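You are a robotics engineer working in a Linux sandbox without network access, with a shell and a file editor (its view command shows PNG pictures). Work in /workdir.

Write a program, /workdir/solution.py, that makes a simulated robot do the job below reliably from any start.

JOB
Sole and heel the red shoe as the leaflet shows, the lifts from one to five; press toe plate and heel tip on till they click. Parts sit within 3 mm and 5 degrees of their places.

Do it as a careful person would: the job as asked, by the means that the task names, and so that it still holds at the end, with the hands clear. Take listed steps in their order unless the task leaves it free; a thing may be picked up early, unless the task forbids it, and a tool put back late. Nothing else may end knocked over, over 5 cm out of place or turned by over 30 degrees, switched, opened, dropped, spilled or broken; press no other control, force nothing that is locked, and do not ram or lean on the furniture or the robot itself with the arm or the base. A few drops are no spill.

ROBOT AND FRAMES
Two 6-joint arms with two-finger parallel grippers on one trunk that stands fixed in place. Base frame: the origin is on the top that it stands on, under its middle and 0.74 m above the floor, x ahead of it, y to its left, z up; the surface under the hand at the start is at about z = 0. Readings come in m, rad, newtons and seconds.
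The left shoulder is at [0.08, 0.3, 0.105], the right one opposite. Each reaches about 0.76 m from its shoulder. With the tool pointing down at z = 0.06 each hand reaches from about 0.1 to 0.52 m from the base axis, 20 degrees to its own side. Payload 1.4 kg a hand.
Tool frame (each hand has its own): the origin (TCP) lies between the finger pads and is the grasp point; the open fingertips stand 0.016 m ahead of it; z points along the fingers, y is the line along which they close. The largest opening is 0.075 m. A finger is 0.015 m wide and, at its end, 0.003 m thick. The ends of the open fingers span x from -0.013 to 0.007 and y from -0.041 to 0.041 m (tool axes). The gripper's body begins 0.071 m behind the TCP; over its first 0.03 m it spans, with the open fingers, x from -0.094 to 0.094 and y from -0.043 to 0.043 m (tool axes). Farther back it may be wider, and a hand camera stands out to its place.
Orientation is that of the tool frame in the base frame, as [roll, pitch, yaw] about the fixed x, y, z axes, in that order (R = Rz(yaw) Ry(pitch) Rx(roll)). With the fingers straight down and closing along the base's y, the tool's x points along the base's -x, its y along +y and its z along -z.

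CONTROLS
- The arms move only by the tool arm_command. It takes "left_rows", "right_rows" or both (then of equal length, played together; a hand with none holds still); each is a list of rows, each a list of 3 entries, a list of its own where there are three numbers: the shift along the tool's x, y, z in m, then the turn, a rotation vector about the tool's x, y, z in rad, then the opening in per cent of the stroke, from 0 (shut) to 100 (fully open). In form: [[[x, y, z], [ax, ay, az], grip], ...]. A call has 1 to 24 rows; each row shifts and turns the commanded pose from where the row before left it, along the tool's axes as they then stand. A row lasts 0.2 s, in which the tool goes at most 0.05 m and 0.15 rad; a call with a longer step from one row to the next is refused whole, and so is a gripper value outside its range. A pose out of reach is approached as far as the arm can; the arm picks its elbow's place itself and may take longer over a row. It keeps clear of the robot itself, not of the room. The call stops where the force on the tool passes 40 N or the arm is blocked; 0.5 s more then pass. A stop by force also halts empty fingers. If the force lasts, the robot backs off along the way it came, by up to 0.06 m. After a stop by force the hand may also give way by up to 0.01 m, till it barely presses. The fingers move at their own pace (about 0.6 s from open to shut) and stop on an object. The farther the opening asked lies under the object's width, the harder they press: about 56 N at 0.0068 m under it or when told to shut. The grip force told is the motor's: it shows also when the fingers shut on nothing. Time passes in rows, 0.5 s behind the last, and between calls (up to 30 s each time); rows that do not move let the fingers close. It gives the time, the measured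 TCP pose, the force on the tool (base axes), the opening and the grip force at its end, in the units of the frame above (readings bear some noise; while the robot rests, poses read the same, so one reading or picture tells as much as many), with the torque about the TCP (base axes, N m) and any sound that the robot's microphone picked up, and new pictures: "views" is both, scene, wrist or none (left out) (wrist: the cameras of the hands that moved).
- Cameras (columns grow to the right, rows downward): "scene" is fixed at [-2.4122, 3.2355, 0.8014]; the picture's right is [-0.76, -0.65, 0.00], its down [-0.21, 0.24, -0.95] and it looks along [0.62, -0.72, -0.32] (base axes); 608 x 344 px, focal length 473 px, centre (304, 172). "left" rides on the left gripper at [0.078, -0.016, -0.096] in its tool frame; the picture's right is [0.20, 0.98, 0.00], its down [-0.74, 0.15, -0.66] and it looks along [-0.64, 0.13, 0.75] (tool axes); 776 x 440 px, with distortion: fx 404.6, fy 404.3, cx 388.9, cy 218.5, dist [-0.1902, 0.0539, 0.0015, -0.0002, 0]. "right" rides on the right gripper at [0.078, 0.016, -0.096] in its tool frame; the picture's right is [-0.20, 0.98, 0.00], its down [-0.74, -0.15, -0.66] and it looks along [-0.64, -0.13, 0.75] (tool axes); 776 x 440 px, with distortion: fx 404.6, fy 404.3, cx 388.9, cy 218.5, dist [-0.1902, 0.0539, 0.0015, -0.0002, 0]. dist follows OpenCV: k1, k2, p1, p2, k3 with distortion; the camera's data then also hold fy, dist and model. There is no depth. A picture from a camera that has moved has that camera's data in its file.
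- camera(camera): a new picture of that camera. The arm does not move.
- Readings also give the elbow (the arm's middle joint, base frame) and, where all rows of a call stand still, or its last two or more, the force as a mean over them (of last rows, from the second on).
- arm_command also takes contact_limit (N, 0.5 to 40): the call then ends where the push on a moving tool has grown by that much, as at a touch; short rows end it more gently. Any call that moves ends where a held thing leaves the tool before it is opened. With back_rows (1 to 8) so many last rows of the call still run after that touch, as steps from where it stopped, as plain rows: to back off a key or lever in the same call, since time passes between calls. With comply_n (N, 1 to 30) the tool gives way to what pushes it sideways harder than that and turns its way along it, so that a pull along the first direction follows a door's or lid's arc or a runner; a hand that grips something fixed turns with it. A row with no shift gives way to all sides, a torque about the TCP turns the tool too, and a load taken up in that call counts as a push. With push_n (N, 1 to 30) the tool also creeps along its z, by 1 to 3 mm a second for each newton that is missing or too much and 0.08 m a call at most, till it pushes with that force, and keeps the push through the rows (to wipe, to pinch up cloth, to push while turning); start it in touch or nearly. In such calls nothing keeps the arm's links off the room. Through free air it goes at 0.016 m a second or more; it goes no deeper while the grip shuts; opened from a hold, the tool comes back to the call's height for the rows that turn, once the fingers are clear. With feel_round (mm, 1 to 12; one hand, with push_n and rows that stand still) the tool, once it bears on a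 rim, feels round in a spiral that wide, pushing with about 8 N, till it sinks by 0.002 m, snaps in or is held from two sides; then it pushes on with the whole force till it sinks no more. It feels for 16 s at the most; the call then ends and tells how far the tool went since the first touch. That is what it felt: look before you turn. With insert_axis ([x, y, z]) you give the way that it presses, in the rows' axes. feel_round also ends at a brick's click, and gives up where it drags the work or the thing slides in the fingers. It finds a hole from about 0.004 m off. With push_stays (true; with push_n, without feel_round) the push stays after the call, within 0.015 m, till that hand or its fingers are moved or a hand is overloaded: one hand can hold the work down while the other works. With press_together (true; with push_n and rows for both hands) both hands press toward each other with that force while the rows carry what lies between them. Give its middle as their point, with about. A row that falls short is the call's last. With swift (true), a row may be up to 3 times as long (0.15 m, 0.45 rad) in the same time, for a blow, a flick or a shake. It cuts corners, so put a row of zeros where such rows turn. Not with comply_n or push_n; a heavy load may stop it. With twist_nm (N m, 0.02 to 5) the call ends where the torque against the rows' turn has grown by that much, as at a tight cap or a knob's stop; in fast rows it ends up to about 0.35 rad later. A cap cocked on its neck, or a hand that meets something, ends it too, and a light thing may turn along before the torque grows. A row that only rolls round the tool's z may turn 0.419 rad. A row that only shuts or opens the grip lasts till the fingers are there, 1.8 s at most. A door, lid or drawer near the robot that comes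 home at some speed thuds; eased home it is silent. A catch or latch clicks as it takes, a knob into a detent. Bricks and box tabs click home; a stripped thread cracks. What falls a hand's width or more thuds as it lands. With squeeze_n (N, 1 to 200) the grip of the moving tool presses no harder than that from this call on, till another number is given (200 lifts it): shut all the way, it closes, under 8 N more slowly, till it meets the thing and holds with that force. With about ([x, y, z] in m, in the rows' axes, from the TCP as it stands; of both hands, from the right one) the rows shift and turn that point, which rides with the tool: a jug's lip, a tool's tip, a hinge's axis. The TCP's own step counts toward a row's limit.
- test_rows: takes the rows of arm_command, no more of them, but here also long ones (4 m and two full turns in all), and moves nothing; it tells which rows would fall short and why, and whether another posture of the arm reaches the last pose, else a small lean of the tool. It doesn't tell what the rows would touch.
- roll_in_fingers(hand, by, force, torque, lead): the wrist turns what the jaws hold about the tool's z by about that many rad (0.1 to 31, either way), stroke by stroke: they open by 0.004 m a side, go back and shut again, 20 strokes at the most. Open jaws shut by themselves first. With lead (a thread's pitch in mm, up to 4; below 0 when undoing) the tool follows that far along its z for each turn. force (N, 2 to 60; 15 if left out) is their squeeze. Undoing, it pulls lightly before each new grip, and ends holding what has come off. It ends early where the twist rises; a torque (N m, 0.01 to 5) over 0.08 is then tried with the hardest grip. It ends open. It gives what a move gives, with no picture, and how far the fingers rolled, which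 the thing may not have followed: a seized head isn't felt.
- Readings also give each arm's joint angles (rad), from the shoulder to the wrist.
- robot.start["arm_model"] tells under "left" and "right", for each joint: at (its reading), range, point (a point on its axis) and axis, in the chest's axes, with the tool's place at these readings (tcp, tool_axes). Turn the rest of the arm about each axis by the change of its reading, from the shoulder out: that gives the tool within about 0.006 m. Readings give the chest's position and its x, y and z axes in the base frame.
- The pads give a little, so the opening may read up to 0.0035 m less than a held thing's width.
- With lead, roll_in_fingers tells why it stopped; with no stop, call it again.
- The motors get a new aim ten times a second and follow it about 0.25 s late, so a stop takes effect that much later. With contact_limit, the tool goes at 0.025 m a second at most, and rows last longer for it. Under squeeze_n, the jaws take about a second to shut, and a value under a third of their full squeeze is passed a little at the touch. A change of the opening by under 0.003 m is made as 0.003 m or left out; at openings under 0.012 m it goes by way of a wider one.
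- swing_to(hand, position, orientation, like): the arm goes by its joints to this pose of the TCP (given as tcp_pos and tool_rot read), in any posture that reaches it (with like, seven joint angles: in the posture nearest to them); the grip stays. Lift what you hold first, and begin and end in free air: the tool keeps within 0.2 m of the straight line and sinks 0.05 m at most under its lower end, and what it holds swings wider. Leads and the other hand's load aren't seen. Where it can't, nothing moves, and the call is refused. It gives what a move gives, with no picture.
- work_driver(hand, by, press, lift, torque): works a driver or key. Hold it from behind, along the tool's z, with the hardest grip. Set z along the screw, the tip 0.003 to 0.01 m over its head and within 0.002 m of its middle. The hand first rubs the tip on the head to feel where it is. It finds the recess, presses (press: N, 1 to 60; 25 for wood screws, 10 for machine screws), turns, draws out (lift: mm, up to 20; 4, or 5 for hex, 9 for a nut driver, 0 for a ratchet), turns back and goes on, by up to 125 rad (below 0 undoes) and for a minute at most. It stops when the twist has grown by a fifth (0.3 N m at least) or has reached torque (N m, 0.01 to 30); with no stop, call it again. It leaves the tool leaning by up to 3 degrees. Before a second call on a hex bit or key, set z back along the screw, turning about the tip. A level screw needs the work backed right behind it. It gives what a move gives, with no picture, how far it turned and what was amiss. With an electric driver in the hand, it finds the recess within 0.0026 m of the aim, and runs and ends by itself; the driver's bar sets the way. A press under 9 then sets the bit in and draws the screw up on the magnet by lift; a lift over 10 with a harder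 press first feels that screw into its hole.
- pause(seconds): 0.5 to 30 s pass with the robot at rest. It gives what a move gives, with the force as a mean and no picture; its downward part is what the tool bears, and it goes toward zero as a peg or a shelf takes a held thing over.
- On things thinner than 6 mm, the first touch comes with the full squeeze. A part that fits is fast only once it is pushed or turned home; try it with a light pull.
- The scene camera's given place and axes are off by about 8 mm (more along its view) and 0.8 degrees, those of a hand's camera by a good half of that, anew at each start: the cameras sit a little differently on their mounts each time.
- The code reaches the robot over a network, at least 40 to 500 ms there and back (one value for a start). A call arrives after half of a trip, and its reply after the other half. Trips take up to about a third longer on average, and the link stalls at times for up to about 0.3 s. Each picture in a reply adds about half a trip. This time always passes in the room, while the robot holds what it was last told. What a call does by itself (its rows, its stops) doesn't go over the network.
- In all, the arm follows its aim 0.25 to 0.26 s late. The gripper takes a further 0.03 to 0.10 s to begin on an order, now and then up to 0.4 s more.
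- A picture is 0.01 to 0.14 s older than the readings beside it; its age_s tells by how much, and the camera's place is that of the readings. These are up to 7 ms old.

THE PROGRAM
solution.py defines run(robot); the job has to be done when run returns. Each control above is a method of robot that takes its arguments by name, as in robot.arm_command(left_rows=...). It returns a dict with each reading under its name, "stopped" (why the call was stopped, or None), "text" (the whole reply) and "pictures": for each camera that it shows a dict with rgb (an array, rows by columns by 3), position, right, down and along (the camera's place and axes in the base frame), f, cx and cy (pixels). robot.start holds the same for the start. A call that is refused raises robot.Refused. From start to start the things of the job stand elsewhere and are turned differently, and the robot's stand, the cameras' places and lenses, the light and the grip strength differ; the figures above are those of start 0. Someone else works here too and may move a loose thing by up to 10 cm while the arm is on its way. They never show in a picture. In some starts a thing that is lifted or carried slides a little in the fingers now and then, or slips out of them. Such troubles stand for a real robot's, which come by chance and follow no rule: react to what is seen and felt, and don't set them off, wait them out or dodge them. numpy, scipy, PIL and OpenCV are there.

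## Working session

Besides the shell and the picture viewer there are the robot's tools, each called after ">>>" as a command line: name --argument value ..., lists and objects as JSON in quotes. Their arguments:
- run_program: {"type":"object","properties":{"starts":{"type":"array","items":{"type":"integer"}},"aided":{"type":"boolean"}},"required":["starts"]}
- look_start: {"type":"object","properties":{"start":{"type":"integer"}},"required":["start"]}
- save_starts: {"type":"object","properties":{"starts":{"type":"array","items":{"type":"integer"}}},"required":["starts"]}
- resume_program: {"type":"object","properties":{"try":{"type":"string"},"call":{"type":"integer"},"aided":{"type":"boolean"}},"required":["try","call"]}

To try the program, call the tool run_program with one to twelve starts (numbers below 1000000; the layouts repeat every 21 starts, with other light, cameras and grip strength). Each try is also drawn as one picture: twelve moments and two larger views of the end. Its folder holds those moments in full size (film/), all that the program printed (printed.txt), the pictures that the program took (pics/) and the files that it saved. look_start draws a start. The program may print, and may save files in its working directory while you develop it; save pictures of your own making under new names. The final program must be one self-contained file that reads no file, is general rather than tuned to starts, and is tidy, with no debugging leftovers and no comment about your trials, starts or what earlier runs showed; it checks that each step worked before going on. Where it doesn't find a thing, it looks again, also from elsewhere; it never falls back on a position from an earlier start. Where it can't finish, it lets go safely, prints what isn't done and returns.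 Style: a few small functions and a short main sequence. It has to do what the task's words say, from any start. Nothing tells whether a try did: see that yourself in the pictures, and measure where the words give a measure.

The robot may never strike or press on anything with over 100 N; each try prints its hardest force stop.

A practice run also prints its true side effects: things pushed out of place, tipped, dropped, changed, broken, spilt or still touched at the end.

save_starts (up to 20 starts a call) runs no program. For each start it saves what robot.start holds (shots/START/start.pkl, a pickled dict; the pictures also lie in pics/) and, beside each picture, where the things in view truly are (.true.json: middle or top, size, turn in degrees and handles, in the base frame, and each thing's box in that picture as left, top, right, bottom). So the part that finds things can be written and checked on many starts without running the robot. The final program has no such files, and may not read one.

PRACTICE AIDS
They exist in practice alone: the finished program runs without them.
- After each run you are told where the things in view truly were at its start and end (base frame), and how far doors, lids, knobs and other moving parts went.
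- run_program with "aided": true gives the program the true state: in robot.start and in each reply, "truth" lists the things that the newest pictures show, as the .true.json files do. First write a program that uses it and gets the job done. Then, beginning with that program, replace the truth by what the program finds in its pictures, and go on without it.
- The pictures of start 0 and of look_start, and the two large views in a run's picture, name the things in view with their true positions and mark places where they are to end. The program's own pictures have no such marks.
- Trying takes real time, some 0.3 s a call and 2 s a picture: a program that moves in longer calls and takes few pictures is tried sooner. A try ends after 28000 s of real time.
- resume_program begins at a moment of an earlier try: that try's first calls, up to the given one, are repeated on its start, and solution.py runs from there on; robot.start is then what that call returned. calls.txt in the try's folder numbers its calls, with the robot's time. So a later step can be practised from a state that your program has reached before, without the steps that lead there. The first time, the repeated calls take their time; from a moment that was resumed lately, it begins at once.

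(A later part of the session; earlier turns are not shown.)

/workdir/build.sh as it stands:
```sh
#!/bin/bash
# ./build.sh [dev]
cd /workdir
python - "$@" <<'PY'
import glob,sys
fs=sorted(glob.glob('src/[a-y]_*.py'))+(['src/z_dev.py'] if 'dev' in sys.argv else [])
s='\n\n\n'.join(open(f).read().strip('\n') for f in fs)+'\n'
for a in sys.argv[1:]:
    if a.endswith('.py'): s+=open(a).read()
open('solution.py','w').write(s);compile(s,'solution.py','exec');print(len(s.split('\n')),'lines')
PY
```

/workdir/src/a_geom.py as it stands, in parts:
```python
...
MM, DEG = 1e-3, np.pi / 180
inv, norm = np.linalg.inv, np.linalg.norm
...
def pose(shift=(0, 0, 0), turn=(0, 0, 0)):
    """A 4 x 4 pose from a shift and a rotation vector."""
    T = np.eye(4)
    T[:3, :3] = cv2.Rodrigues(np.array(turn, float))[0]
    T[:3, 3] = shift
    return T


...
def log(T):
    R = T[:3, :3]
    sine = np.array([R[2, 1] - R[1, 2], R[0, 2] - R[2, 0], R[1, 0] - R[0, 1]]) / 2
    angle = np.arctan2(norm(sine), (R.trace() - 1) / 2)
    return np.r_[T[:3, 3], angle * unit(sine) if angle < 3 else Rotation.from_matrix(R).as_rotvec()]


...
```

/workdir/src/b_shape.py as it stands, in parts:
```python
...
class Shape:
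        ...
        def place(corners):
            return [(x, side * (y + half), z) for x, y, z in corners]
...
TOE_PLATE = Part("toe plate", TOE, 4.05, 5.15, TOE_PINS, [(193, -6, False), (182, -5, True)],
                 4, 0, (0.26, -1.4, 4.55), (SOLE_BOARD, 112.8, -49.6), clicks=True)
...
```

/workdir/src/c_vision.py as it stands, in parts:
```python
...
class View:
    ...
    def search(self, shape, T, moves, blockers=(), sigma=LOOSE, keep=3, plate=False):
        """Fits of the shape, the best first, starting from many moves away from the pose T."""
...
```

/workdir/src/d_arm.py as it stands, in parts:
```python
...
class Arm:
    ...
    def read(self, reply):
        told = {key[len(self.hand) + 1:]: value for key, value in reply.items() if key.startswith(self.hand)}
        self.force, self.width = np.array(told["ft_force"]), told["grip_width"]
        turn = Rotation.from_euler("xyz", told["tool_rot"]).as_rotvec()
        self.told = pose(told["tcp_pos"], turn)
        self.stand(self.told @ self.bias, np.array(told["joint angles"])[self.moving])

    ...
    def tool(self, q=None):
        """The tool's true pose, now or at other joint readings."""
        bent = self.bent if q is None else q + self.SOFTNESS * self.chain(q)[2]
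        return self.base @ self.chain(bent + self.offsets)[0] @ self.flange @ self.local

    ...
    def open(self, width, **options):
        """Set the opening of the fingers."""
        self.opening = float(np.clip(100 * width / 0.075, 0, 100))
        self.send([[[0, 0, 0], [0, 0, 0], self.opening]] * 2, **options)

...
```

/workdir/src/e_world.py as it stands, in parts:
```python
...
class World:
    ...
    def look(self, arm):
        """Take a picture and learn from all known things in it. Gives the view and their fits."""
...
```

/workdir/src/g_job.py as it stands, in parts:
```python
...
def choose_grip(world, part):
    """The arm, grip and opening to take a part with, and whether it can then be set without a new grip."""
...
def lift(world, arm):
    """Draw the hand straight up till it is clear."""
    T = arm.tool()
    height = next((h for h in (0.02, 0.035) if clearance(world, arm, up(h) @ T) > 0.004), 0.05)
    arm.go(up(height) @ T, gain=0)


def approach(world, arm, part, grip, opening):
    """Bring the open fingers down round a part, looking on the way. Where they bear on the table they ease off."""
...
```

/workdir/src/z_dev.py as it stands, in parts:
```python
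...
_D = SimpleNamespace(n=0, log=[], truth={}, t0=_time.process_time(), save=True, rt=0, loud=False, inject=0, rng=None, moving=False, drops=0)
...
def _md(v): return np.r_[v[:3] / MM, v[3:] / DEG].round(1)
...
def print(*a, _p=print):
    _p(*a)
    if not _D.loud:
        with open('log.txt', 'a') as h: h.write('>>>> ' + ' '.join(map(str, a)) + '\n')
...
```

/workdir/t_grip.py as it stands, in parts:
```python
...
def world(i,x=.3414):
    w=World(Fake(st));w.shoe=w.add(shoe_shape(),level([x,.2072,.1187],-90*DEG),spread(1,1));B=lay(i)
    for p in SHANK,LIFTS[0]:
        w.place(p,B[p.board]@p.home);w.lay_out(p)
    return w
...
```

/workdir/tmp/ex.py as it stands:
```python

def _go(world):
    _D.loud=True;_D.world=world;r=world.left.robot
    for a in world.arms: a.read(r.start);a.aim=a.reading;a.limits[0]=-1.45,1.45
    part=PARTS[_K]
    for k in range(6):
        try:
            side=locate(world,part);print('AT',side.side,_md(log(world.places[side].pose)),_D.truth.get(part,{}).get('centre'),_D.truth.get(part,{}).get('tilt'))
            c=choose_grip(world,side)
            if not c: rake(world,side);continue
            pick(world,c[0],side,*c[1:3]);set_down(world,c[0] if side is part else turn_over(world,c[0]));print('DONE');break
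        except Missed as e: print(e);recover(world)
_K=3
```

```bash
cd /workdir; for s in 71 72 73 74 75 76 77 78; do echo "== $s"; grep -a "inspected\|>>>>\|NO GRIP\|rake\|sweep\|thread -> False\|confirm -> None" runs/040_start$s/log.txt | cut -c1-170; done
```

```text
== 71
[121 158s]   inspected shank True [ 0.1 -0.1  0.  -0.  -0.1  0. ] [-0.3 -0.4  0.4] yaw 0 tilt 0
[177 222s]   inspected cork filler False [-1.8 -1.2  2.2  0.7  3.8 -0.6] [-1.9 -0.6  2.4] yaw 0 tilt 5
[177 222s] sweep cork filler 
[191 243s]    sweep -> None
[192 243s]   inspected cork filler False [-3.  -1.6  4.5 -1.1  2.8 -1.3] [-1.9 -0.6  2.4] yaw 0 tilt 5
[192 243s] sweep cork filler 
[206 264s]    sweep -> None
[207 264s]   inspected cork filler True [ 0.3 -0.5  0.1  0.2  0.   0.4] [ 1.1 -0.6  0.4] yaw 1 tilt 0
[255 320s]   inspected sole True [ 0.  -0.1  0.2 -0.  -0.2 -0. ] [ 0.  -0.   0.8] yaw 0 tilt 0
[285 362s]   inspected toe plate True [-0.2  0.6  0.2 -0.  -0.  -0. ] [ 0.2 -0.4  0.2] yaw 0 tilt 0
[357 459s]   inspected lift 1 True [-0.2 -0.4  0.   0.1 -0.  -0.2] [-0.5 -0.4  0.2] yaw 0 tilt 0
[423 553s]   inspected lift 2 True [ 0.1 -0.3  0.2  0.2 -0.1  0.1] [-0.1 -0.4  0.2] yaw 0 tilt 0
[486 650s]   inspected lift 3 True [-0.3 -0.1  0.1  0.1  0.  -0.2] [-0.7 -0.4  0.2] yaw 0 tilt 0
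[552 739s]   inspected lift 4 True [ 0.2 -0.2  0.  -0.   0.  -0.1] [ 0.8 -0.4  0.2] yaw 0 tilt 0
[619 834s]   inspected lift 5 True [-0.1  0.  -0.  -0.1 -0.   0.2] [ 0.1 -0.4  0.1] yaw 0 tilt 0
>>>> The heel tip is not where it was.
[699 966s]   inspected heel tip True [ 0.   0.2 -0.1 -0.1 -0.   0.1] [ 0.6 -0.4  0.7] yaw 1 tilt 0
>>>> cpu 148
== 72
[119 160s]   inspected shank True [-0.1  0.  -0.   0.  -0.   0.1] [-0.3 -0.4  0.4] yaw 0 tilt 0
[149 198s]   inspected cork filler True [-0.2 -0.2 -0.1  0.2 -0.1 -0.1] [0.1 0.4 0.4] yaw 0 tilt 0
[217 287s]   inspected sole True [-0.2  0.   0.1 -0.  -0.1 -0.1] [ 0.  -0.   0.8] yaw 0 tilt 0
[250 332s]   inspected toe plate True [-0.2  0.2  0.2 -0.  -0.  -0. ] [ 0.2 -0.4  0.2] yaw 0 tilt 0
[314 420s]   inspected lift 1 True [-0.1 -0.3  0.2  0.3 -0.1  0. ] [ 0.5 -0.4  0.2] yaw 0 tilt 0
[388 513s]   inspected lift 2 True [-0.2 -0.3  0.2  0.3 -0.1  0.1] [-0.1 -0.4  0.2] yaw 0 tilt 0
[454 600s]   inspected lift 3 True [-0.  -0.2  0.1  0.2 -0.   0.2] [ 0.3 -0.4  0.2] yaw 0 tilt 0
[520 685s]   inspected lift 4 True [ 0.3 -0.6  0.   0.   0.  -0. ] [ 0.8 -0.4  0.2] yaw 0 tilt 0
[580 765s]   inspected lift 5 True [-0.2 -0.1  0.   0.  -0.   0.3] [ 0.1 -0.4  0.1] yaw 0 tilt 0
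[650 860s]   inspected heel tip True [-0.1  0.1 -0.1 -0.  -0.   0.2] [ 0.6 -0.4  0.7] yaw 1 tilt 0
>>>> cpu 105
== 73
[85 130s]   inspected shank True [ 0.  -0.3  0.   0.1  0.1 -0.2] [-0.3 -0.4  0.4] yaw 0 tilt 0
[145 225s]   inspected cork filler True [-0.2  0.5  0.2  0.  -0.   0. ] [0.1 0.4 0.4] yaw 0 tilt 0
[189 283s]   inspected sole True [-0.2  0.   0.2 -0.  -0.2  0.1] [ 0.  -0.   0.8] yaw 0 tilt 0
>>>> The fingers missed the toe plate.
[216 341s]    confirm -> None
[253 416s]   inspected toe plate True [-0.   0.2  0.1 -0.1 -0.  -0.3] [ 0.2 -0.4  0.2] yaw 0 tilt 0
[293 495s]    confirm -> None
[369 626s]   inspected lift 1 True [ 0.2  0.   0.1  0.2 -0.  -0.3] [ 0.5 -0.4  0.2] yaw 0 tilt 0
[435 737s]   inspected lift 2 True [ 0.1 -0.1  0.2  0.2 -0.   0.3] [-0.1 -0.4  0.2] yaw 0 tilt 0
[501 843s]   inspected lift 3 True [ 0.2  0.  -0.   0.1 -0.   0.1] [ 0.3 -0.4  0.2] yaw 0 tilt 0
[565 948s]   inspected lift 4 True [ 0.2  0.2 -0.  -0.  -0.  -0. ] [ 0.8 -0.4  0.2] yaw 0 tilt 0
[638 1064s]   inspected lift 5 True [-0.1 -0.1 -0.   0.1  0.  -1. ] [ 0.1 -0.4  0.1] yaw -1 tilt 0
[704 1175s]   inspected heel tip True [-0.2  0.4 -0.1 -0.1 -0.1  0.2] [ 0.6 -0.4  0.7] yaw 0 tilt 0
>>>> cpu 194
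== 74
[71 96s]   inspected shank True [-0.2 -0.2  0.   0.  -0.  -0.3] [-0.3 -0.4  0.4] yaw 0 tilt 0
[104 133s]   inspected cork filler True [-0.2 -0.1  0.1  0.2 -0.1 -0.1] [ 0.1 -0.6  0.4] yaw 0 tilt 0
[160 190s]   inspected sole True [-0.1  0.1  0.2 -0.  -0.1  0.1] [ 0.  -0.   0.8] yaw 0 tilt 0
[195 232s]   inspected toe plate True [-0.   0.2  0.1 -0.1  0.   0.1] [ 0.2 -0.4  0.2] yaw 0 tilt 0
[260 315s]   inspected lift 1 True [-0.2 -0.1  0.1  0.2 -0.   0.1] [-0.5 -0.4  0.2] yaw 0 tilt 0
[325 402s]   inspected lift 2 True [ 0.1 -0.1  0.1  0.2 -0.   0. ] [-0.1 -0.4  0.2] yaw 0 tilt 0
[392 486s]   inspected lift 3 True [-0.1 -0.4  0.   0.2 -0.   0.2] [ 0.3 -0.4  0.2] yaw 0 tilt 0
>>>> The lift 4 is not where it was.
[439 576s]   NO GRIP [ 257.1  117.3    0.9   -0.1   -0.2 -102.9]
[439 576s] rake lift 4
[501 683s]   inspected lift 4 True [-0.1 -0.1 -0.1 -0.  -0.   0.4] [-0.2 -0.4  0.2] yaw 0 tilt 0
[568 766s]   inspected lift 5 True [-0.2 -0.4 -0.2  0.1 -0.1  0.3] [ 0.1 -0.4  0.1] yaw 0 tilt 0
[629 848s]   inspected heel tip True [ 0.  -0.3 -0.   0.1  0.  -0.2] [ 0.6 -0.4  0.7] yaw 0 tilt 0
>>>> cpu 160
== 75
[87 107s]   inspected shank True [ 0.  -0.3  0.   0.   0.  -0.2] [-0.3 24.6  0.4] yaw 0 tilt 0
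[117 143s]   inspected cork filler True [ 0.   0.5  0.3  0.  -0.   0.3] [ 0.1 25.4  0.4] yaw 0 tilt 0
[165 191s]   inspected sole True [ 0.1 -0.2  0.   0.  -0.  -0.1] [ 0.  25.   0.8] yaw 0 tilt 0
[225 264s]   inspected toe plate True [-0.2  0.7  0.2 -0.1 -0.  -0. ] [ 0.2 24.6  0.2] yaw 0 tilt 0
[290 349s]   inspected lift 1 True [-0.1 -0.1  0.1  0.2 -0.  -0.1] [ 0.5 24.6  0.2] yaw 0 tilt 0
[352 429s]   inspected lift 2 True [ 0.  -0.2  0.2  0.3  0.   0. ] [-0.1 24.6  0.2] yaw 0 tilt 0
[423 517s]   inspected lift 3 True [-0.2 -0.6 -0.1  0.2  0.  -0.2] [ 0.3 24.6  0.2] yaw 0 tilt 0
[484 596s]   inspected lift 4 True [-0.  -0.   0.   0.   0.   0.2] [ 0.8 24.6  0.2] yaw 0 tilt 0
[547 674s]   inspected lift 5 True [-0.1 -0.2 -0.   0.1 -0.   0.2] [ 0.1 24.6  0.1] yaw 0 tilt 0
[619 768s]   inspected heel tip True [-0.1  0.  -0.2 -0.1 -0.1  1.5] [ 0.6 24.6  0.7] yaw 2 tilt 0
>>>> cpu 116
== 76
[85 125s]   inspected shank True [ 0.  -0.3  0.  -0.  -0.1  0. ] [-0.3 -0.4  0.4] yaw 0 tilt 0
[124 175s]   inspected cork filler True [-0.1 -0.4  0.2  0.3 -0.  -0. ] [ 0.1 -0.6  0.4] yaw 0 tilt 0
[166 231s]   inspected sole True [-0.  -0.1  0.1 -0.  -0.1 -0.2] [ 0.  -0.   0.8] yaw 0 tilt 0
[236 335s]   inspected toe plate True [ 0.1  0.3  0.1 -0.  -0.  -0.4] [ 0.2 -0.4  0.2] yaw 0 tilt 0
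>>>> The lift 1 is not where it was.
[313 473s]   inspected lift 1 True [-0.2 -0.1  0.2  0.2 -0.1  0. ] [-0.5 -0.4  0.2] yaw 0 tilt 0
[376 573s]   inspected lift 2 True [ 0.2 -0.1  0.2  0.2 -0.1  0. ] [ 0.9 -0.4  0.2] yaw 0 tilt 0
[440 671s]   inspected lift 3 True [-0.1 -0.1  0.1  0.2 -0.1  0.1] [-0.7 -0.4  0.2] yaw 0 tilt 0
[508 774s]   inspected lift 4 True [-0.2 -0.5  0.1  0.1 -0.   0.3] [-0.2 -0.4  0.2] yaw 0 tilt 0
[569 873s]   inspected lift 5 True [ 0.   0.1 -0.  -0.  -0.   0.5] [ 0.1 -0.4  0.1] yaw 1 tilt 0
[632 975s]   inspected heel tip True [-0.   0.4 -0.1 -0.1 -0.1  0.2] [ 0.6 24.6  0.7] yaw 0 tilt 0
>>>> cpu 145
== 77
[87 136s]   inspected shank True [ 0.  -0.4  0.   0.  -0.  -0.1] [-0.3 -0.4  0.4] yaw 0 tilt 0
[122 187s]   inspected cork filler True [ 0.6 -0.6  0.1  0.2  0.  -0.1] [ 1.1 -0.6  0.4] yaw 0 tilt 0
[164 247s]   inspected sole True [ 0.  -0.3  0.1  0.  -0.1 -0.1] [ 0.  -0.   0.8] yaw 0 tilt 0
[225 342s]   inspected toe plate True [-0.2  0.5  0.2 -0.1 -0.  -0.4] [ 0.2 -0.4  0.2] yaw 0 tilt 0
[301 457s]   inspected lift 1 True [-0.3 -0.3  0.1  0.2 -0.1  0.1] [-0.5 -0.4  0.2] yaw 0 tilt 0
[362 557s]   inspected lift 2 True [-0.2 -0.1  0.1  0.2 -0.   0. ] [-0.1 -0.4  0.2] yaw 0 tilt 0
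[432 668s]   inspected lift 3 True [-0.1 -0.7  0.1  0.3  0.  -0.1] [ 0.3 -0.4  0.2] yaw 0 tilt 0
[509 782s]   inspected lift 4 True [-0.7 -0.6 -0.1  0.1 -0.   0. ] [-0.2 -0.4  0.2] yaw 0 tilt 0
[576 888s]   inspected lift 5 True [ 0.  -0.7 -0.3  0.1 -0.1  0. ] [ 0.1 -0.4  0.1] yaw 0 tilt 0
[650 1003s]   inspected heel tip True [ 0.   0.3 -0.1 -0.1 -0.  -0.3] [ 0.6 -0.4  0.7] yaw 0 tilt 0
>>>> cpu 116
== 78
[79 101s]   inspected shank True [ 0.1 -0.2 -0.  -0.  -0.1 -0. ] [-0.3 -0.4  0.4] yaw 0 tilt 0
[134 154s]   inspected cork filler True [-0.1 -0.3  0.2  0.2 -0.   0.7] [ 0.1 -0.6  0.4] yaw 2 tilt 0
[170 196s]   inspected sole True [-0.1  0.   0.2  0.  -0.1 -0. ] [ 0.  -0.   0.8] yaw 0 tilt 0
[231 280s]   inspected toe plate True [-0.1  0.4  0.1 -0.1 -0.  -0.3] [ 0.2 -0.4  0.2] yaw 0 tilt 0
[293 362s]   inspected lift 1 True [-0.   0.1  0.   0.2 -0.   0. ] [ 0.5 -0.4  0.2] yaw 0 tilt 0
[415 487s]   inspected lift 2 True [ 0.2 -0.4  0.3  0.3 -0.   0.3] [ 0.9 -0.4  0.2] yaw 0 tilt 0
[476 568s]   inspected lift 3 True [-0.4 -0.7 -0.1  0.2  0.  -0. ] [ 0.3 -0.4  0.2] yaw 0 tilt 0
[539 648s]   inspected lift 4 True [-0.2 -0.5  0.1  0.1  0.   0.2] [-0.2 -0.4  0.2] yaw 0 tilt 0
[611 734s]   inspected lift 5 True [-0.3 -0.5 -0.   0.1 -0.   0.4] [ 0.1 -0.4  0.1] yaw 1 tilt 0
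[674 821s]   inspected heel tip True [-0.  -0.  -0.2 -0.1 -0.   0.1] [ 0.6 -0.4  0.7] yaw 0 tilt 0
>>>> cpu 124
```

```bash
cd /workdir && awk -F'[][ ]' '$2>=189 && $2<=232 || /^>>>>/' runs/040_start73/log.txt | cut -c1-210; echo; awk -F'[][ ]' '$2>=283 && $2<=312' runs/040_start73/log.txt | cut -c1-210
```

```text
[189 283s]     check 0.83/0.6 False [-0.2  0.   0.2 -0.  -0.2  0.1]
[189 283s]   inspected sole True [-0.2  0.   0.2 -0.  -0.2  0.1] [ 0.  -0.   0.8] yaw 0 tilt 0
[189 283s]    advance -> True
[189 283s] fit_part toe plate
[189 283s] advance toe plate
[189 283s] confirm toe plate
[191 290s]   look l shoe:0.83/0.8/0.3 toepl:0.89/0.8/1.2 loc [ 0.2 -0.1  0. ] F [ 0.2 -1.2  2.1] 
[191 290s]    confirm -> <<run_path>.Arm object at 0x7fee3502a660>
[191 290s] choose_grip toe plate
[192 290s]   grip left tilt 5 [-11.   1.   0.   0.   0. 180.] (np.float64(0.06568750000000001), False) at [222.5 246.6  20.3  -0.2   0.1 -88.9]
[192 290s] pick left toe plate  
[195 301s]   look l toepl:0.81/0.7/1.2 loc [-0.4  0.  -0.2] F [1.9 1.5 0.7] 
[197 304s]   look l toepl:0.86/0.8/1.2 loc [0.1 0.1 0.1] F [0.5 0.1 2.2] 
[200 308s]   look l toepl:0.88/0.8/1.2 loc [0.1 0.2 0.1] F [ 0.7 -0.4  1.1] 
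[202 310s]   look l toepl:0.89/0.9/1.3 loc [-0.  0.  0.] F [0.2 1.9 2.2] 
[203 312s]    !! stopped in row 2 (left hand): the held thing left the tool; the commanded p []
>>>> The fingers missed the toe plate.
[203 312s] recover
[207 318s] advance toe plate
[207 318s] confirm toe plate
[210 326s]   look l shoe:0.83/0.8/0.2 loc [ 0.2 -0.1  0.2] F [-1.9 -0.4 -1.1] 
[212 329s]   look l shoe:0.90/0.9/0.3 lift2:0.97/1.0/0.5 loc [ 0.1 -0.1  0.1] F [ 0.3 -1.1  1.2] 
[214 335s]   look l shoe:0.74/0.6/0.3 loc [-0.1  0.3 -0.1] F [2.  0.1 1.1] 
[216 341s]   look l shoe:0.84/0.8/0.4 loc [ 0.1 -0.   0.1] F [1.9 0.3 1.8] 
[216 341s]    confirm -> None
[216 341s] seek toe plate
[218 346s]   look l shoe:0.76/0.7/0.3 loc [0.1 0.1 0.1] F [ 2.2 -1.4  1.2] 
[218 346s] confirm toe plate
[220 356s]   look l shoe:0.92/0.7/0.2 toepl:0.70/0.6/1.2 loc [0.2 0.  0.3] F [ 1.3 -1.   1.6] 
[220 356s]    confirm -> <<run_path>.Arm object at 0x7fee3502a660>
[221 356s]   look l shoe:0.93/0.8/0.2 toepl:0.72/0.7/1.1 loc [0.2 0.  0.3] F [ 1.3 -1.   1.6] 
[221 356s] confirm toe plate 
[223 370s]   look l shoe:0.81/0.8/0.3 toepl:0.80/0.7/1.2 loc [-0.1 -0.3  0.1] F [-0.9 -0.1 -1.1] 
[223 370s]    confirm -> <<run_path>.Arm object at 0x7fee3502a660>
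[223 370s]   FOUND toe plate 1 [213.9 209.4   3.6 -23.5 -15.4 167.4] truth [0.212, 0.205, 0.006] 12
[223 370s] choose_grip toe plate
[224 370s]   grip left tilt 21 [ 0. -0.  0.  0.  0. 90.] (np.float64(0.03577740740740741), True) at [213.9 209.4   3.6 -23.5 -15.4 167.4]
[224 370s] pick left toe plate  
[227 378s]   look l shoe:0.76/0.7/0.4 lift2:0.90/0.8/1.3 lift5:0.81/0.7/1.4 toepl:0.92/0.8/1.2 loc [-0.3  0.2 -0.1] F [0.8 0.7 2.5] 
[229 380s]   look l toepl:0.92/0.8/1.2 loc [-0.  -0.1  0. ] F [-1.  -0.2  2.8] 
[232 384s]   look l toepl:0.93/0.9/1.2 loc [-0.1 -0.1 -0.1] F [ 0.3 -1.   1.7] 
>>>> cpu 194

[284 467s]   look r lift2:0.96/0.9/1.2 lift5:0.80/0.6/1.0 lift1:0.96/0.9/1.3 loc [-0.1  0.  -0. ] F [-0.4 -0.7 -0.6] 
[284 467s]    advance -> False
[284 467s] advance lift 1
[284 467s] confirm lift 1
[287 480s]   look l shoe:0.83/0.8/0.3 lift2:0.93/0.8/0.3 lift3:0.86/0.8/1.3 lift4:0.91/0.8/0.9 loc [ 0.1 -0.2  0.3] F [0.3 0.  2.1] 
[289 483s]   look l lift2:0.92/0.8/1.1 lift5:0.92/0.9/0.8 loc [-0.  -0.2  0. ] F [-2.   2.7 -1.1] 
[291 489s]   look l lift2:0.97/1.0/1.1 lift5:0.94/0.9/1.0 loc [-0.2  0.2  0.1] F [ 2.  -1.   0.4] 
[293 495s]   look l lift2:0.96/0.9/1.1 loc [-0.  0.  0.] F [0.8 0.6 1.7] 
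[293 495s]    confirm -> None
[293 495s] seek lift 1
[295 500s]   look l shoe:0.81/0.8/0.3 lift2:0.96/0.9/0.4 lift4:0.93/0.8/1.0 loc [0.2 0.2 0.1] F [-1.2  0.7 -1.1] 
[295 500s] confirm lift 1
[297 511s]   look l lift2:0.98/1.0/0.2 lift1:0.93/0.9/1.3 loc [ 0.  -0.   0.1] F [ 0.9 -3.   0.7] 
[297 511s]    confirm -> <<run_path>.Arm object at 0x7fee3502a660>
[298 511s]   look l lift2:0.98/1.0/0.2 lift1:0.93/0.9/1.3 loc [0.  0.  0.1] F [ 0.9 -3.   0.7] 
[298 511s] confirm lift 1 
[300 525s]   look l lift1:0.91/0.9/1.1 loc [-0.   0.1  0. ] F [ 2.2 -2.6  1. ] 
[300 525s]    confirm -> <<run_path>.Arm object at 0x7fee3502a660>
[300 525s]   FOUND lift 1 1 [ 100.1  133.8    2.8    0.3    0.1 -101.3] truth [0.099, 0.13, 0.003] 0
[300 525s] choose_grip lift 1
[308 525s]   grip left tilt 5 [ 0.2 -0.   0.   0.   0.  90. ] (np.float64(0.072695), False) at [ 100.1  133.8    2.8    0.3    0.1 -101.3]
[308 525s] pick left lift 1  
[311 536s]   look l lift2:0.97/1.0/0.7 lift5:0.94/0.9/1.1 lift1:0.93/0.9/1.2 loc [-0.2  0.1 -0.1] F [ 2.9 -2.4  0.5] 
```

```bash
cd /workdir && for s in 71 74 76; do echo "== $s"; grep -a -B8 -A14 "not where" runs/040_start$s/log.txt | cut -c1-200; done
```

```text
== 71
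[647 876s] advance heel tip
[647 876s] confirm heel tip
[650 888s]   look l heelt:0.95/0.9/1.0 loc [ 0.2 -0.   0. ] F [ 0.9 -0.3  2. ] 
[650 888s]    confirm -> <<run_path>.Arm object at 0x7fcd09912660>
[650 888s] choose_grip heel tip
[651 888s]   grip left tilt 15 [ 0.1 -0.   0.   0.   0.  90. ] (np.float64(0.0668245), True) at [ 200.5   98.6   -1.6   -0.1   -0.1 -120.2]
[651 888s] pick left heel tip  
[654 893s]   look l  loc [0. 0. 0.] F [ 0.1 -1.5  1.6] 
>>>> The heel tip is not where it was.
[654 893s] recover
[657 897s] advance heel tip
[657 897s] seek heel tip
[659 900s]   look l  loc [0. 0. 0.] F [ 0.7 -0.1  1.8] 
[659 900s] confirm heel tip
[661 908s]   look l heelt:0.95/0.9/1.0 loc [ 0.1 -0.   0.1] F [1.  0.1 1.8] 
[661 908s]    confirm -> <<run_path>.Arm object at 0x7fcd09912660>
[662 908s]   look l heelt:0.95/0.9/1.0 loc [ 0.1 -0.   0.1] F [1.  0.1 1.8] 
[662 908s] confirm heel tip 
[664 920s]   look l heelt:0.84/0.6/1.0 loc [0.1 0.1 0. ] F [ 1.8 -0.9  0.5] 
[664 920s]    confirm -> <<run_path>.Arm object at 0x7fcd09912660>
[664 920s]   FOUND heel tip 1 [ 139.8   90.7   -1.7   -0.1    0.1 -119.4] truth [0.133, 0.096, 0.003] 0
[664 920s] choose_grip heel tip
[665 920s]   grip left tilt 15 [ 0.1 -0.   0.   0.   0.  90. ] (np.float64(0.0668245), True) at [ 139.8   90.7   -1.7   -0.1    0.1 -119.4]
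== 74
[420 525s] confirm lift 4
[423 536s]   look l lift4:0.97/1.0/1.3 loc [ 0.1  0.2 -0.1] F [-0.5 -0.4  0.9] 
[423 536s]    confirm -> <<run_path>.Arm object at 0x7f101070e660>
[423 536s] choose_grip lift 4
[424 536s]   grip left tilt 15 [ 0.1 -0.   0.   0.   0.  90. ] (np.float64(0.069113), True) at [200.1 100.6   2.2  -0.    0.  -99.6]
[424 536s] pick left lift 4  
[427 540s]   look l lift5:0.94/0.9/0.7 lift4:0.97/1.0/1.3 loc [ 0.2 -0.3 -0.1] F [ 1.3 -2.8  1.4] 
[429 542s]   look l lift5:0.93/0.9/0.5 loc [ 0.3 -0.4 -0.1] F [-1.4 -0.2  1.3] 
>>>> The lift 4 is not where it was.
[429 542s] recover
[432 546s] advance lift 4
[432 546s] seek lift 4
[434 547s]   look l  loc [0. 0. 0.] F [-2.3  2.6 -2.7] 
[434 547s] confirm lift 4
[436 560s]   look l lift5:0.92/0.9/1.3 heelt:0.95/0.9/1.0 lift4:0.97/1.0/1.3 loc [-0.1  0.2  0.1] F [0.3 0.7 1.9] 
[436 560s]    confirm -> <<run_path>.Arm object at 0x7f101070e660>
[437 560s]   look l lift5:0.92/0.9/1.3 heelt:0.96/0.9/1.0 lift4:0.97/1.0/1.3 loc [-0.1  0.2  0.1] F [0.3 0.7 1.9] 
[437 560s] confirm lift 4 
[439 576s]   look l shoe:0.67/0.7/0.4 lift5:0.84/0.8/1.4 lift4:0.96/0.9/1.3 loc [ 0.4  0.5 -0.1] F [ 1.3 -1.4  1.2] 
[439 576s]    confirm -> <<run_path>.Arm object at 0x7f101070e660>
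[439 576s]   FOUND lift 4 1 [ 257.1  117.3    0.9   -0.1   -0.2 -102.9] truth [0.26, 0.12, 0.003] 0
[439 576s] choose_grip lift 4
[439 576s]   NO GRIP [ 257.1  117.3    0.9   -0.1   -0.2 -102.9]
== 76
[264 380s] confirm lift 1
[267 392s]   look l lift2:0.96/0.9/0.5 lift5:0.87/0.8/0.4 lift1:0.94/0.9/1.3 loc [ 0.2  0.1 -0. ] F [-1.8  1.8 -1.6] 
[267 392s]    confirm -> <<run_path>.Arm object at 0x7efc1d422660>
[267 392s] choose_grip lift 1
[268 392s]   grip left tilt 15 [ 0.2 -0.   0.   0.   0.  90. ] (np.float64(0.072695), True) at [201.2 119.8   1.7   0.3  -0.2 -99.6]
[268 392s] pick left lift 1  
[271 398s]   look l lift3:0.89/0.7/1.0 lift1:0.93/0.9/1.2 loc [-0.2 -0.1 -0.1] F [ 0.3 -0.4  1.6] 
[273 401s]   look l lift3:0.91/0.6/0.6 loc [ 0.1 -0.1  0.1] F [-0.9  0.6  1.1] 
>>>> The lift 1 is not where it was.
[273 401s] recover
[276 405s] advance lift 1
[276 405s] seek lift 1
[278 408s]   look l lift2:0.96/0.9/1.1 lift5:0.90/0.8/0.7 loc [-0.1  0.1  0.1] F [0.7 0.4 2.3] 
[278 408s] confirm lift 1
[280 420s]   look l lift5:0.91/0.8/0.8 lift1:0.95/0.9/1.3 loc [ 0.  -0.2  0.2] F [ 1.4 -1.9  0.6] 
[280 420s]    confirm -> <<run_path>.Arm object at 0x7efc1d422660>
[281 420s]   look l lift5:0.91/0.8/0.8 lift1:0.94/0.9/1.3 loc [ 0.  -0.1  0.1] F [ 1.4 -1.9  0.6] 
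[281 420s] confirm lift 1 
[283 434s]   look l shoe:0.78/0.8/0.3 lift1:0.94/0.9/1.3 loc [-0.2 -0.3  0.1] F [ 0.2 -0.4 -0.8] 
[283 434s]    confirm -> <<run_path>.Arm object at 0x7efc1d422660>
[283 434s]   FOUND lift 1 1 [ 189.9  176.4    1.2    0.2   -0.2 -102.1] truth [0.203, 0.176, 0.003] 0
[283 434s] choose_grip lift 1
[284 434s]   grip left tilt 15 [ 0.2 -0.   0.   0.   0.  90. ] (np.float64(0.072695), True) at [ 189.9  176.4    1.2    0.2   -0.2 -102.1]
```

```bash
cd /workdir && python - <<'E'
import glob,re
for f in sorted(glob.glob('runs/*/log.txt')):
    L=open(f,errors='ignore').read().split('\n')
    for i,l in enumerate(L):
        if 'choose_grip toe plate' in l and i+1<len(L) and 'grip' in L[i+1] and re.search(r'\[ ?-1[01]\.',L[i+1]):
            out=[]
            for m in L[i+2:i+40]:
                if '>>>>' in m or 'advance ->' in m or '!!' in m or 'held' in m: out.append(m[:100])
                if '>>>>' in m or 'advance ->' in m: break
            print(f.split('/')[1], L[i+1][:150]); 
            for o in out: print('      ',o)
E
```

```text
029_start36 [53 78s]   grip left tilt 5 [-11.   1.   0.   0.   0. 180.] (np.float64(0.06568750000000001), False) at [254.9 236.1  19.7  -0.1   0.3 -82.9]
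       [65 95s]    !! stopped in row 2 (left hand): the held thing left the tool; the commanded p []
       >>>> DROP toe plate side 1 truth [0.234, 0.132, 0.002] 0 call 76
029_start38 [251 426s]   grip left tilt 15 [-11.   1.   0.   0.   0. 180.] (np.float64(0.06568750000000001), False) at [ 226.8  286.2   19.9   -0.     0.2 -112.4]
       >>>> DROP toe plate side 1 truth [0.267, 0.269, 0.01] 0 call 277
030_start39 [182 205s]   grip left tilt 15 [-11.   1.   0.   0.   0. 180.] (np.float64(0.06568750000000001), False) at [285.5 268.4  20.   -0.    0.4 -94.1]
       [205 230s]    !! stopped in row 5 (left hand): the force on the tool changed by as much as w []
       [209 233s]    advance -> False
030_start40 [202 247s]   grip left tilt 15 [-11.   1.   0.   0.   0. 180.] (np.float64(0.06568750000000001), False) at [228.4 276.2  21.5  -0.3   0.2 -99.5]
       [215 264s]   held 0.83/1.3 moved [0.  0.  0.  0.1 0.  0.5] w 0.0525
       [226 276s]    !! stopped in row 5 (left hand): the force on the tool changed by as much as w []
       [230 280s]    advance -> False
030_start57 [168 218s]   grip left tilt 5 [-11.   1.   0.   0.   0. 180.] (np.float64(0.06568750000000001), False) at [254.3 237.   19.8  -0.1   0.2 -83. ]
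       [183 238s]   held 0.83/1.2 moved [ 0.4  0.1 -0.2  0.1  0.1  0.9] w 0.0526
       [192 246s]    !! stopped in row 6 (left hand): the held thing left the tool; the commanded p []
       >>>> The toe plate slipped from the fingers.
032_start32 [66 473s]   grip left tilt 15 [-11.  -1.   0.   0.   0. 180.] (np.float64(0.06568750000000001), False) at [187.4  98.3   0.1  -0.   -0.1 -42.8]
       [83 496s]   held 0.77/1.2 moved [-3.7  3.1 -0.6 -1.4  0.4  8.1] w 0.0496
       [102 535s]   held 0.77/0.9 moved [-0.2  0.3 -0.1 -0.3  0.   0.4] w 0.0224
       [104 539s]    !! stopped in row 4 (right hand): the force on the tool changed by as much as  []
038_start68 [217 237s]   grip left tilt 5 [-11.   1.   0.   0.   0. 180.] (np.float64(0.06568750000000001), False) at [221.5 237.5  21.8  -0.    0.7 -87.9]
       [240 266s]    !! stopped in row 3 (left hand): the force on the tool changed by as much as w []
       [244 270s]    advance -> False
040_start73 [192 290s]   grip left tilt 5 [-11.   1.   0.   0.   0. 180.] (np.float64(0.06568750000000001), False) at [222.5 246.6  20.3  -0.2   0.1 -88.9]
       [203 312s]    !! stopped in row 2 (left hand): the held thing left the tool; the commanded p []
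       >>>> The fingers missed the toe plate.
```

```bash
cd /workdir && cat resm.sh; echo ----; cat ex13.py; echo ----; cat ed.py; ls runs/040_start73/*.pkl | tr '\n' ' '; echo; ls runs/029_start36/*.pkl | tr '\n' ' '; sed -n 200,208p runs/040_start73/calls.txt | cut -c1-150
```

```text
#!/bin/bash
# ./resm.sh ex.py RUN:CALL:STATEFILE:K ... : one dev build for several resumes, told apart by the robot's time
cd /workdir
python - "$@" <<'PY'
import sys,base64,zlib
out={}
for a in sys.argv[2:]:
    run,call,state,k=a.split(':')
    t=float(open(f'runs/{run}/calls.txt').read().split('\n')[int(call)-1].split()[1])
    out[t]=(base64.b64encode(zlib.compress(open(f'runs/{run}/state_{state}.pkl','rb').read())).decode(),int(k))
open('tmp/_state.py','w').write(f'''
import base64 as _b, zlib as _z
_STATES={out!r}
def _run(robot):
    global _K
    d,_K=_STATES[min(_STATES,key=lambda t:abs(t-robot.start['time']))]
    _go(_load(robot, _z.decompress(_b.b64decode(d))))
''')
PY
./build.sh dev tmp/_state.py $1
----

def _go(world):
    _D.loud=False;_D.world=world;r=world.left.robot
    for a in world.arms: a.read(r.start);a.aim=a.reading;a.limits[0]=-1.45,1.45
    part=PARTS[_K]
    for k in range(6):
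        try:
            side=locate(world,part);print('AT',side.side,_md(log(world.places[side].pose)),_D.truth.get(part,{}).get('centre'),_D.truth.get(part,{}).get('tilt'))
            c=choose_grip(world,side)
            if not c: rake(world,side);continue
            pick(world,c[0],side,*c[1:3]);set_down(world,c[0] if side is part else turn_over(world,c[0]));print('DONE');break
        except Missed as e: print(e);recover(world)
----
def sub(f,a,b):
    f='/workdir/src/'+f;s=open(f).read(); assert s.count(a)==1,(f,a,s.count(a)); open(f,'w').write(s.replace(a,b))
def between(f,a,b,new):
    f='/workdir/src/'+f;s=open(f).read();i=s.index(a);j=len(s) if b is None else s.index(b,i);open(f,'w').write(s[:i]+new+s[j:])
runs/040_start73/log.pkl runs/040_start73/state_117_pick.pkl runs/040_start73/state_130_insert.pkl runs/040_start73/state_145_fit_part.pkl runs/040_start73/state_148_pick.pkl runs/040_start73/state_161_insert.pkl runs/040_start73/state_189_fit_part.pkl runs/040_start73/state_192_pick.pkl runs/040_start73/state_224_pick.pkl runs/040_start73/state_237_insert.pkl runs/040_start73/state_253_fit_part.pkl runs/040_start73/state_257_pick.pkl runs/040_start73/state_308_pick.pkl runs/040_start73/state_32_fit_part.pkl runs/040_start73/state_336_pick.pkl runs/040_start73/state_349_insert.pkl runs/040_start73/state_369_fit_part.pkl runs/040_start73/state_373_pick.pkl runs/040_start73/state_38_pick.pkl runs/040_start73/state_400_pick.pkl runs/040_start73/state_413_insert.pkl runs/040_start73/state_435_fit_part.pkl runs/040_start73/state_439_pick.pkl runs/040_start73/state_466_pick.pkl runs/040_start73/state_479_insert.pkl runs/040_start73/state_501_fit_part.pkl runs/040_start73/state_505_pick.pkl runs/040_start73/state_51_insert.pkl runs/040_start73/state_532_pick.pkl runs/040_start73/state_547_insert.pkl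 runs/040_start73/state_565_fit_part.pkl runs/040_start73/state_569_pick.pkl runs/040_start73/state_599_pick.pkl runs/040_start73/state_612_insert.pkl runs/040_start73/state_638_fit_part.pkl runs/040_start73/state_642_pick.pkl runs/040_start73/state_671_pick.pkl runs/040_start73/state_684_insert.pkl runs/040_start73/state_85_fit_part.pkl runs/040_start73/state_88_pick.pkl 
runs/029_start36/log.pkl runs/029_start36/state_1001_grip.pkl runs/029_start36/state_1002_pick.pkl runs/029_start36/state_100_grip.pkl runs/029_start36/state_101_pick.pkl runs/029_start36/state_1029_grip.pkl runs/029_start36/state_1030_pick.pkl runs/029_start36/state_1046_lost.pkl runs/029_start36/state_1252_grip.pkl runs/029_start36/state_1253_pick.pkl runs/029_start36/state_1269_lost.pkl runs/029_start36/state_1274_grip.pkl runs/029_start36/state_1275_pick.pkl runs/029_start36/state_1291_lost.pkl runs/029_start36/state_130_lost.pkl runs/029_start36/state_275_grip.pkl runs/029_start36/state_276_pick.pkl runs/029_start36/state_305_grip.pkl runs/029_start36/state_306_pick.pkl runs/029_start36/state_322_lost.pkl runs/029_start36/state_329_grip.pkl runs/029_start36/state_330_pick.pkl runs/029_start36/state_346_lost.pkl runs/029_start36/state_361_grip.pkl runs/029_start36/state_362_pick.pkl runs/029_start36/state_37_grip.pkl runs/029_start36/state_38_pick.pkl runs/029_start36/state_391_grip.pkl runs/029_start36/state_392_pick.pkl runs/029_start36/state_411_lost.pkl runs/029_start36/state_416_grip.pkl runs/029_start36/state_417_pick.pkl runs/029_start36/state_443_grip.pkl runs/029_start36/state_444_pick.pkl runs/029_start36/state_472_grip.pkl runs/029_start36/state_473_pick.pkl runs/029_start36/state_499_grip.pkl runs/029_start36/state_500_pick.pkl runs/029_start36/state_50_lost.pkl runs/029_start36/state_526_grip.pkl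 runs/029_start36/state_527_pick.pkl runs/029_start36/state_52_grip.pkl runs/029_start36/state_53_pick.pkl runs/029_start36/state_553_grip.pkl runs/029_start36/state_554_pick.pkl runs/029_start36/state_580_grip.pkl runs/029_start36/state_581_pick.pkl runs/029_start36/state_607_grip.pkl runs/029_start36/state_608_pick.pkl runs/029_start36/state_634_grip.pkl runs/029_start36/state_635_pick.pkl runs/029_start36/state_642_lost.pkl runs/029_start36/state_644_grip.pkl runs/029_start36/state_645_pick.pkl runs/029_start36/state_652_lost.pkl runs/029_start36/state_654_grip.pkl runs/029_start36/state_655_pick.pkl runs/029_start36/state_662_lost.pkl runs/029_start36/state_664_grip.pkl runs/029_start36/state_665_pick.pkl runs/029_start36/state_689_lost.pkl runs/029_start36/state_695_grip.pkl runs/029_start36/state_696_pick.pkl runs/029_start36/state_69_lost.pkl runs/029_start36/state_723_grip.pkl runs/029_start36/state_724_pick.pkl runs/029_start36/state_742_lost.pkl runs/029_start36/state_747_grip.pkl runs/029_start36/state_748_pick.pkl runs/029_start36/state_76_grip.pkl runs/029_start36/state_777_grip.pkl runs/029_start36/state_778_pick.pkl runs/029_start36/state_77_pick.pkl runs/029_start36/state_801_lost.pkl runs/029_start36/state_806_grip.pkl runs/029_start36/state_807_pick.pkl runs/029_start36/state_833_grip.pkl runs/029_start36/state_834_pick.pkl runs/029_start36/state_860_grip.pkl runs/029_start36/state_861_pick.pkl runs/029_start36/state_887_grip.pkl runs/029_start36/state_888_pick.pkl runs/029_start36/state_916_grip.pkl runs/029_start36/state_917_pick.pkl runs/029_start36/state_943_grip.pkl runs/029_start36/state_944_pick.pkl runs/029_start36/state_95_lost.pkl runs/029_start36/state_970_grip.pkl runs/029_start36/state_971_pick.pkl 200 308.3 s camera
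201 309.9 s arm_command
202 310.4 s camera
203 312.2 s arm_command
204 313.7 s arm_command
205 315.2 s arm_command
206 316.9 s arm_command
207 318.1 s arm_command
208 325.1 s arm_command
```

View /workdir/runs/040_start73/o202.jpg

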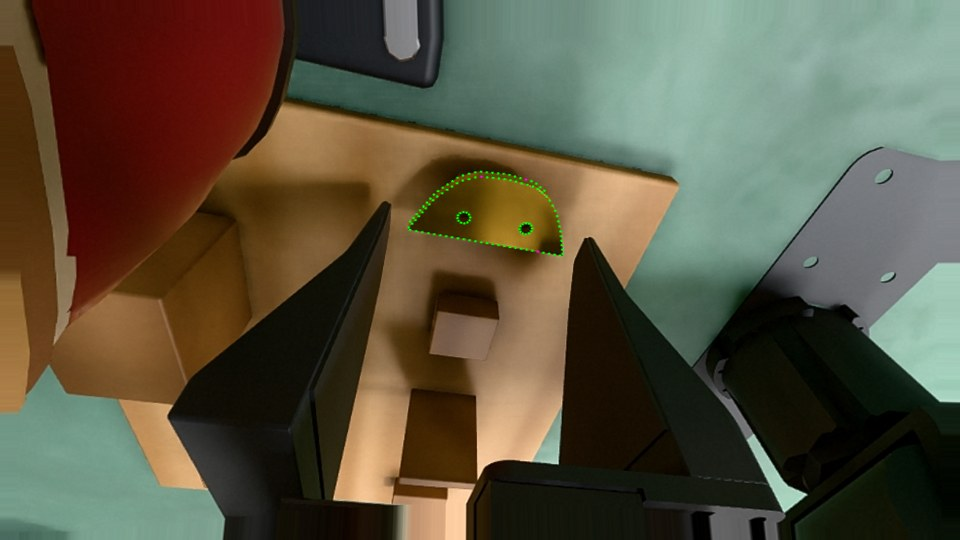

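```bash
cd /workdir && cat > ex15.py <<'E'

def _go(world):
    _D.loud=False;_D.save=False;_D.world=world;r=world.left.robot
    for a in world.arms: a.read(r.start);a.aim=a.reading
    part=TOE_PLATE;arm=world.left
    _,grip,opening,_=choose_grip(world,part)
    base=grip
    variants=_VARIANTS
    for k,(dx,force) in enumerate(variants):
        grip=base._replace(pose=pose((dx*MM,0,0))@base.pose)
        try:
            approach(world,arm,part,grip,opening)
            T=world.places[part].pose
            arm.open(0,squeeze_n=force);w=arm.width
            arm.open(0,squeeze_n=force)
            print('VARIANT',dx,force,'width',w,arm.width,'rel',_md(log(inv(arm.tool())@T@grip.hold))[:3])
            if arm.width<.04: break
            arm.open(opening,squeeze_n=200);lift(world,arm)
            world.place(part,T,4,8);world.look(arm)
            print('   moved',_md(log(inv(T)@world.places[part].pose)))
        except Missed as e: print(e);break
E
cp ex15.py tmp/ex15a.py; echo "_VARIANTS=[(0,200)]*6" >> tmp/ex15a.py; ./resm.sh tmp/ex15a.py 040_start73:192:192_pick:3
```

```text
1844 lines
```

>>> resume_program --try "040_start73" --call 192 --aided true

```text
start 73: the program ran to its end; ended at 315 s after 13 calls; force stops 0; side effects: none; picture: runs/041_start73/film.png
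truly, at the start (base frame, m): cork filler middle [0.223, 0.303, 0.022], turned -89.0 degrees; leather sole middle [0.33, 0.358, 0.04], turned -89.0 degrees; heel lift middle [0.165, -0.1, 0.023], turned -98.0 degrees; heel lift middle [0.333, -0.123, 0.023], turned -98.0 degrees; heel lift middle [0.152, -0.193, 0.023], turned -98.0 degrees; heel lift middle [0.249, -0.113, 0.023], turned -98.0 degrees; parts board middle [0.271, 0.358, 0.027], turned -89.0 degrees; leaflet middle [0.563, 0.151, 0.133], turned -89.0 degrees; parts board middle [0.242, -0.161, 0.01], turned -98.0 degrees
truly, at the end (base frame, m): leather sole middle [0.289, 0.115, 0.139], turned -90.0 degrees; heel lift middle [0.237, -0.202, 0.023], turned -98.0 degrees; heel lift middle [0.165, -0.1, 0.023], turned -98.0 degrees; heel lift middle [0.333, -0.123, 0.023], turned -98.0 degrees; toe plate middle [0.241, 0.281, 0.01], turned -74.0 degrees; rubber heel tip middle [0.321, -0.216, 0.023], turned -98.0 degrees; parts board middle [0.271, 0.358, 0.027], turned -90.0 degrees; parts board middle [0.242, -0.161, 0.01], turned -98.0 degrees; leaflet middle [0.563, 0.151, 0.133], turned -89.0 degrees
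VARIANT 0 200 width 0.0 0.0 rel [-0.4 -0.  17.8]
cpu 4
```

```bash
cd /workdir && cp ex15.py tmp/ex15a.py; echo "_VARIANTS=[(0,10)]*5+[(0,20)]*3+[(0,200)]*2" >> tmp/ex15a.py; ./resm.sh tmp/ex15a.py 040_start73:192:192_pick:3
```

```text
1844 lines
```

>>> resume_program --try "040_start73" --call 192 --aided true

```text
start 73: the program ran to its end; ended at 477 s after 139 calls; force stops 0; side effects: none; picture: runs/042_start73/film.png
truly, at the start (base frame, m): cork filler middle [0.223, 0.303, 0.022], turned -89.0 degrees; leather sole middle [0.33, 0.358, 0.04], turned -89.0 degrees; heel lift middle [0.165, -0.1, 0.023], turned -98.0 degrees; heel lift middle [0.333, -0.123, 0.023], turned -98.0 degrees; heel lift middle [0.152, -0.193, 0.023], turned -98.0 degrees; heel lift middle [0.249, -0.113, 0.023], turned -98.0 degrees; parts board middle [0.271, 0.358, 0.027], turned -89.0 degrees; leaflet middle [0.563, 0.151, 0.133], turned -89.0 degrees; parts board middle [0.242, -0.161, 0.01], turned -98.0 degrees
truly, at the end (base frame, m): leather sole middle [0.289, 0.115, 0.139], turned -90.0 degrees; heel lift middle [0.237, -0.202, 0.023], turned -98.0 degrees; heel lift middle [0.165, -0.1, 0.023], turned -98.0 degrees; heel lift middle [0.333, -0.123, 0.023], turned -98.0 degrees; toe plate middle [0.245, 0.283, 0.01], turned -62.0 degrees; rubber heel tip middle [0.321, -0.216, 0.023], turned -98.0 degrees; parts board middle [0.271, 0.358, 0.027], turned -90.0 degrees; parts board middle [0.242, -0.161, 0.01], turned -98.0 degrees; leaflet middle [0.563, 0.151, 0.133], turned -89.0 degrees
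VARIANT 0 10 width 0.0532 0.0532 rel [-0.2 -0.1 17.7]
   moved [ 0.  -0.3  0.3  0.2  0.   0.6]
VARIANT 0 10 width 0.0532 0.0532 rel [ 0.1  0.1 17.6]
   moved [-0.3  0.1 -0.   0.   0.   0. ]
VARIANT 0 10 width 0.0532 0.0532 rel [ 0.9  0.1 17.1]
   moved [ 0.3 -0.3  0.1  0.  -0.  -0. ]
VARIANT 0 10 width 0.0532 0.0532 rel [-0.1  0.1 17.9]
   moved [-0.1  0.1  0.  -0.   0.1  0.5]
VARIANT 0 10 width 0.0532 0.0532 rel [-0.2  0.3 18.2]
   moved [ 0.  -0.  -0.2  0.   0.  -0.4]
VARIANT 0 20 width 0.0528 0.0528 rel [-0.3 -0.1 18.1]
   moved [ 0.  -0.1 -0.  -0.   0.   0.1]
VARIANT 0 20 width 0.0528 0.0528 rel [ 0.6  0.2 16.7]
   moved [0.2 0.4 0.2 0.  0.  0.4]
VARIANT 0 20 width 0.0528 0.0528 rel [-0.2 -0.  18. ]
   moved [-0.1 -0.2  0.2 -0.   0.   0.2]
VARIANT 0 200 width 0.0 0.0 rel [ 0.3  0.4 18.1]
cpu 18
```

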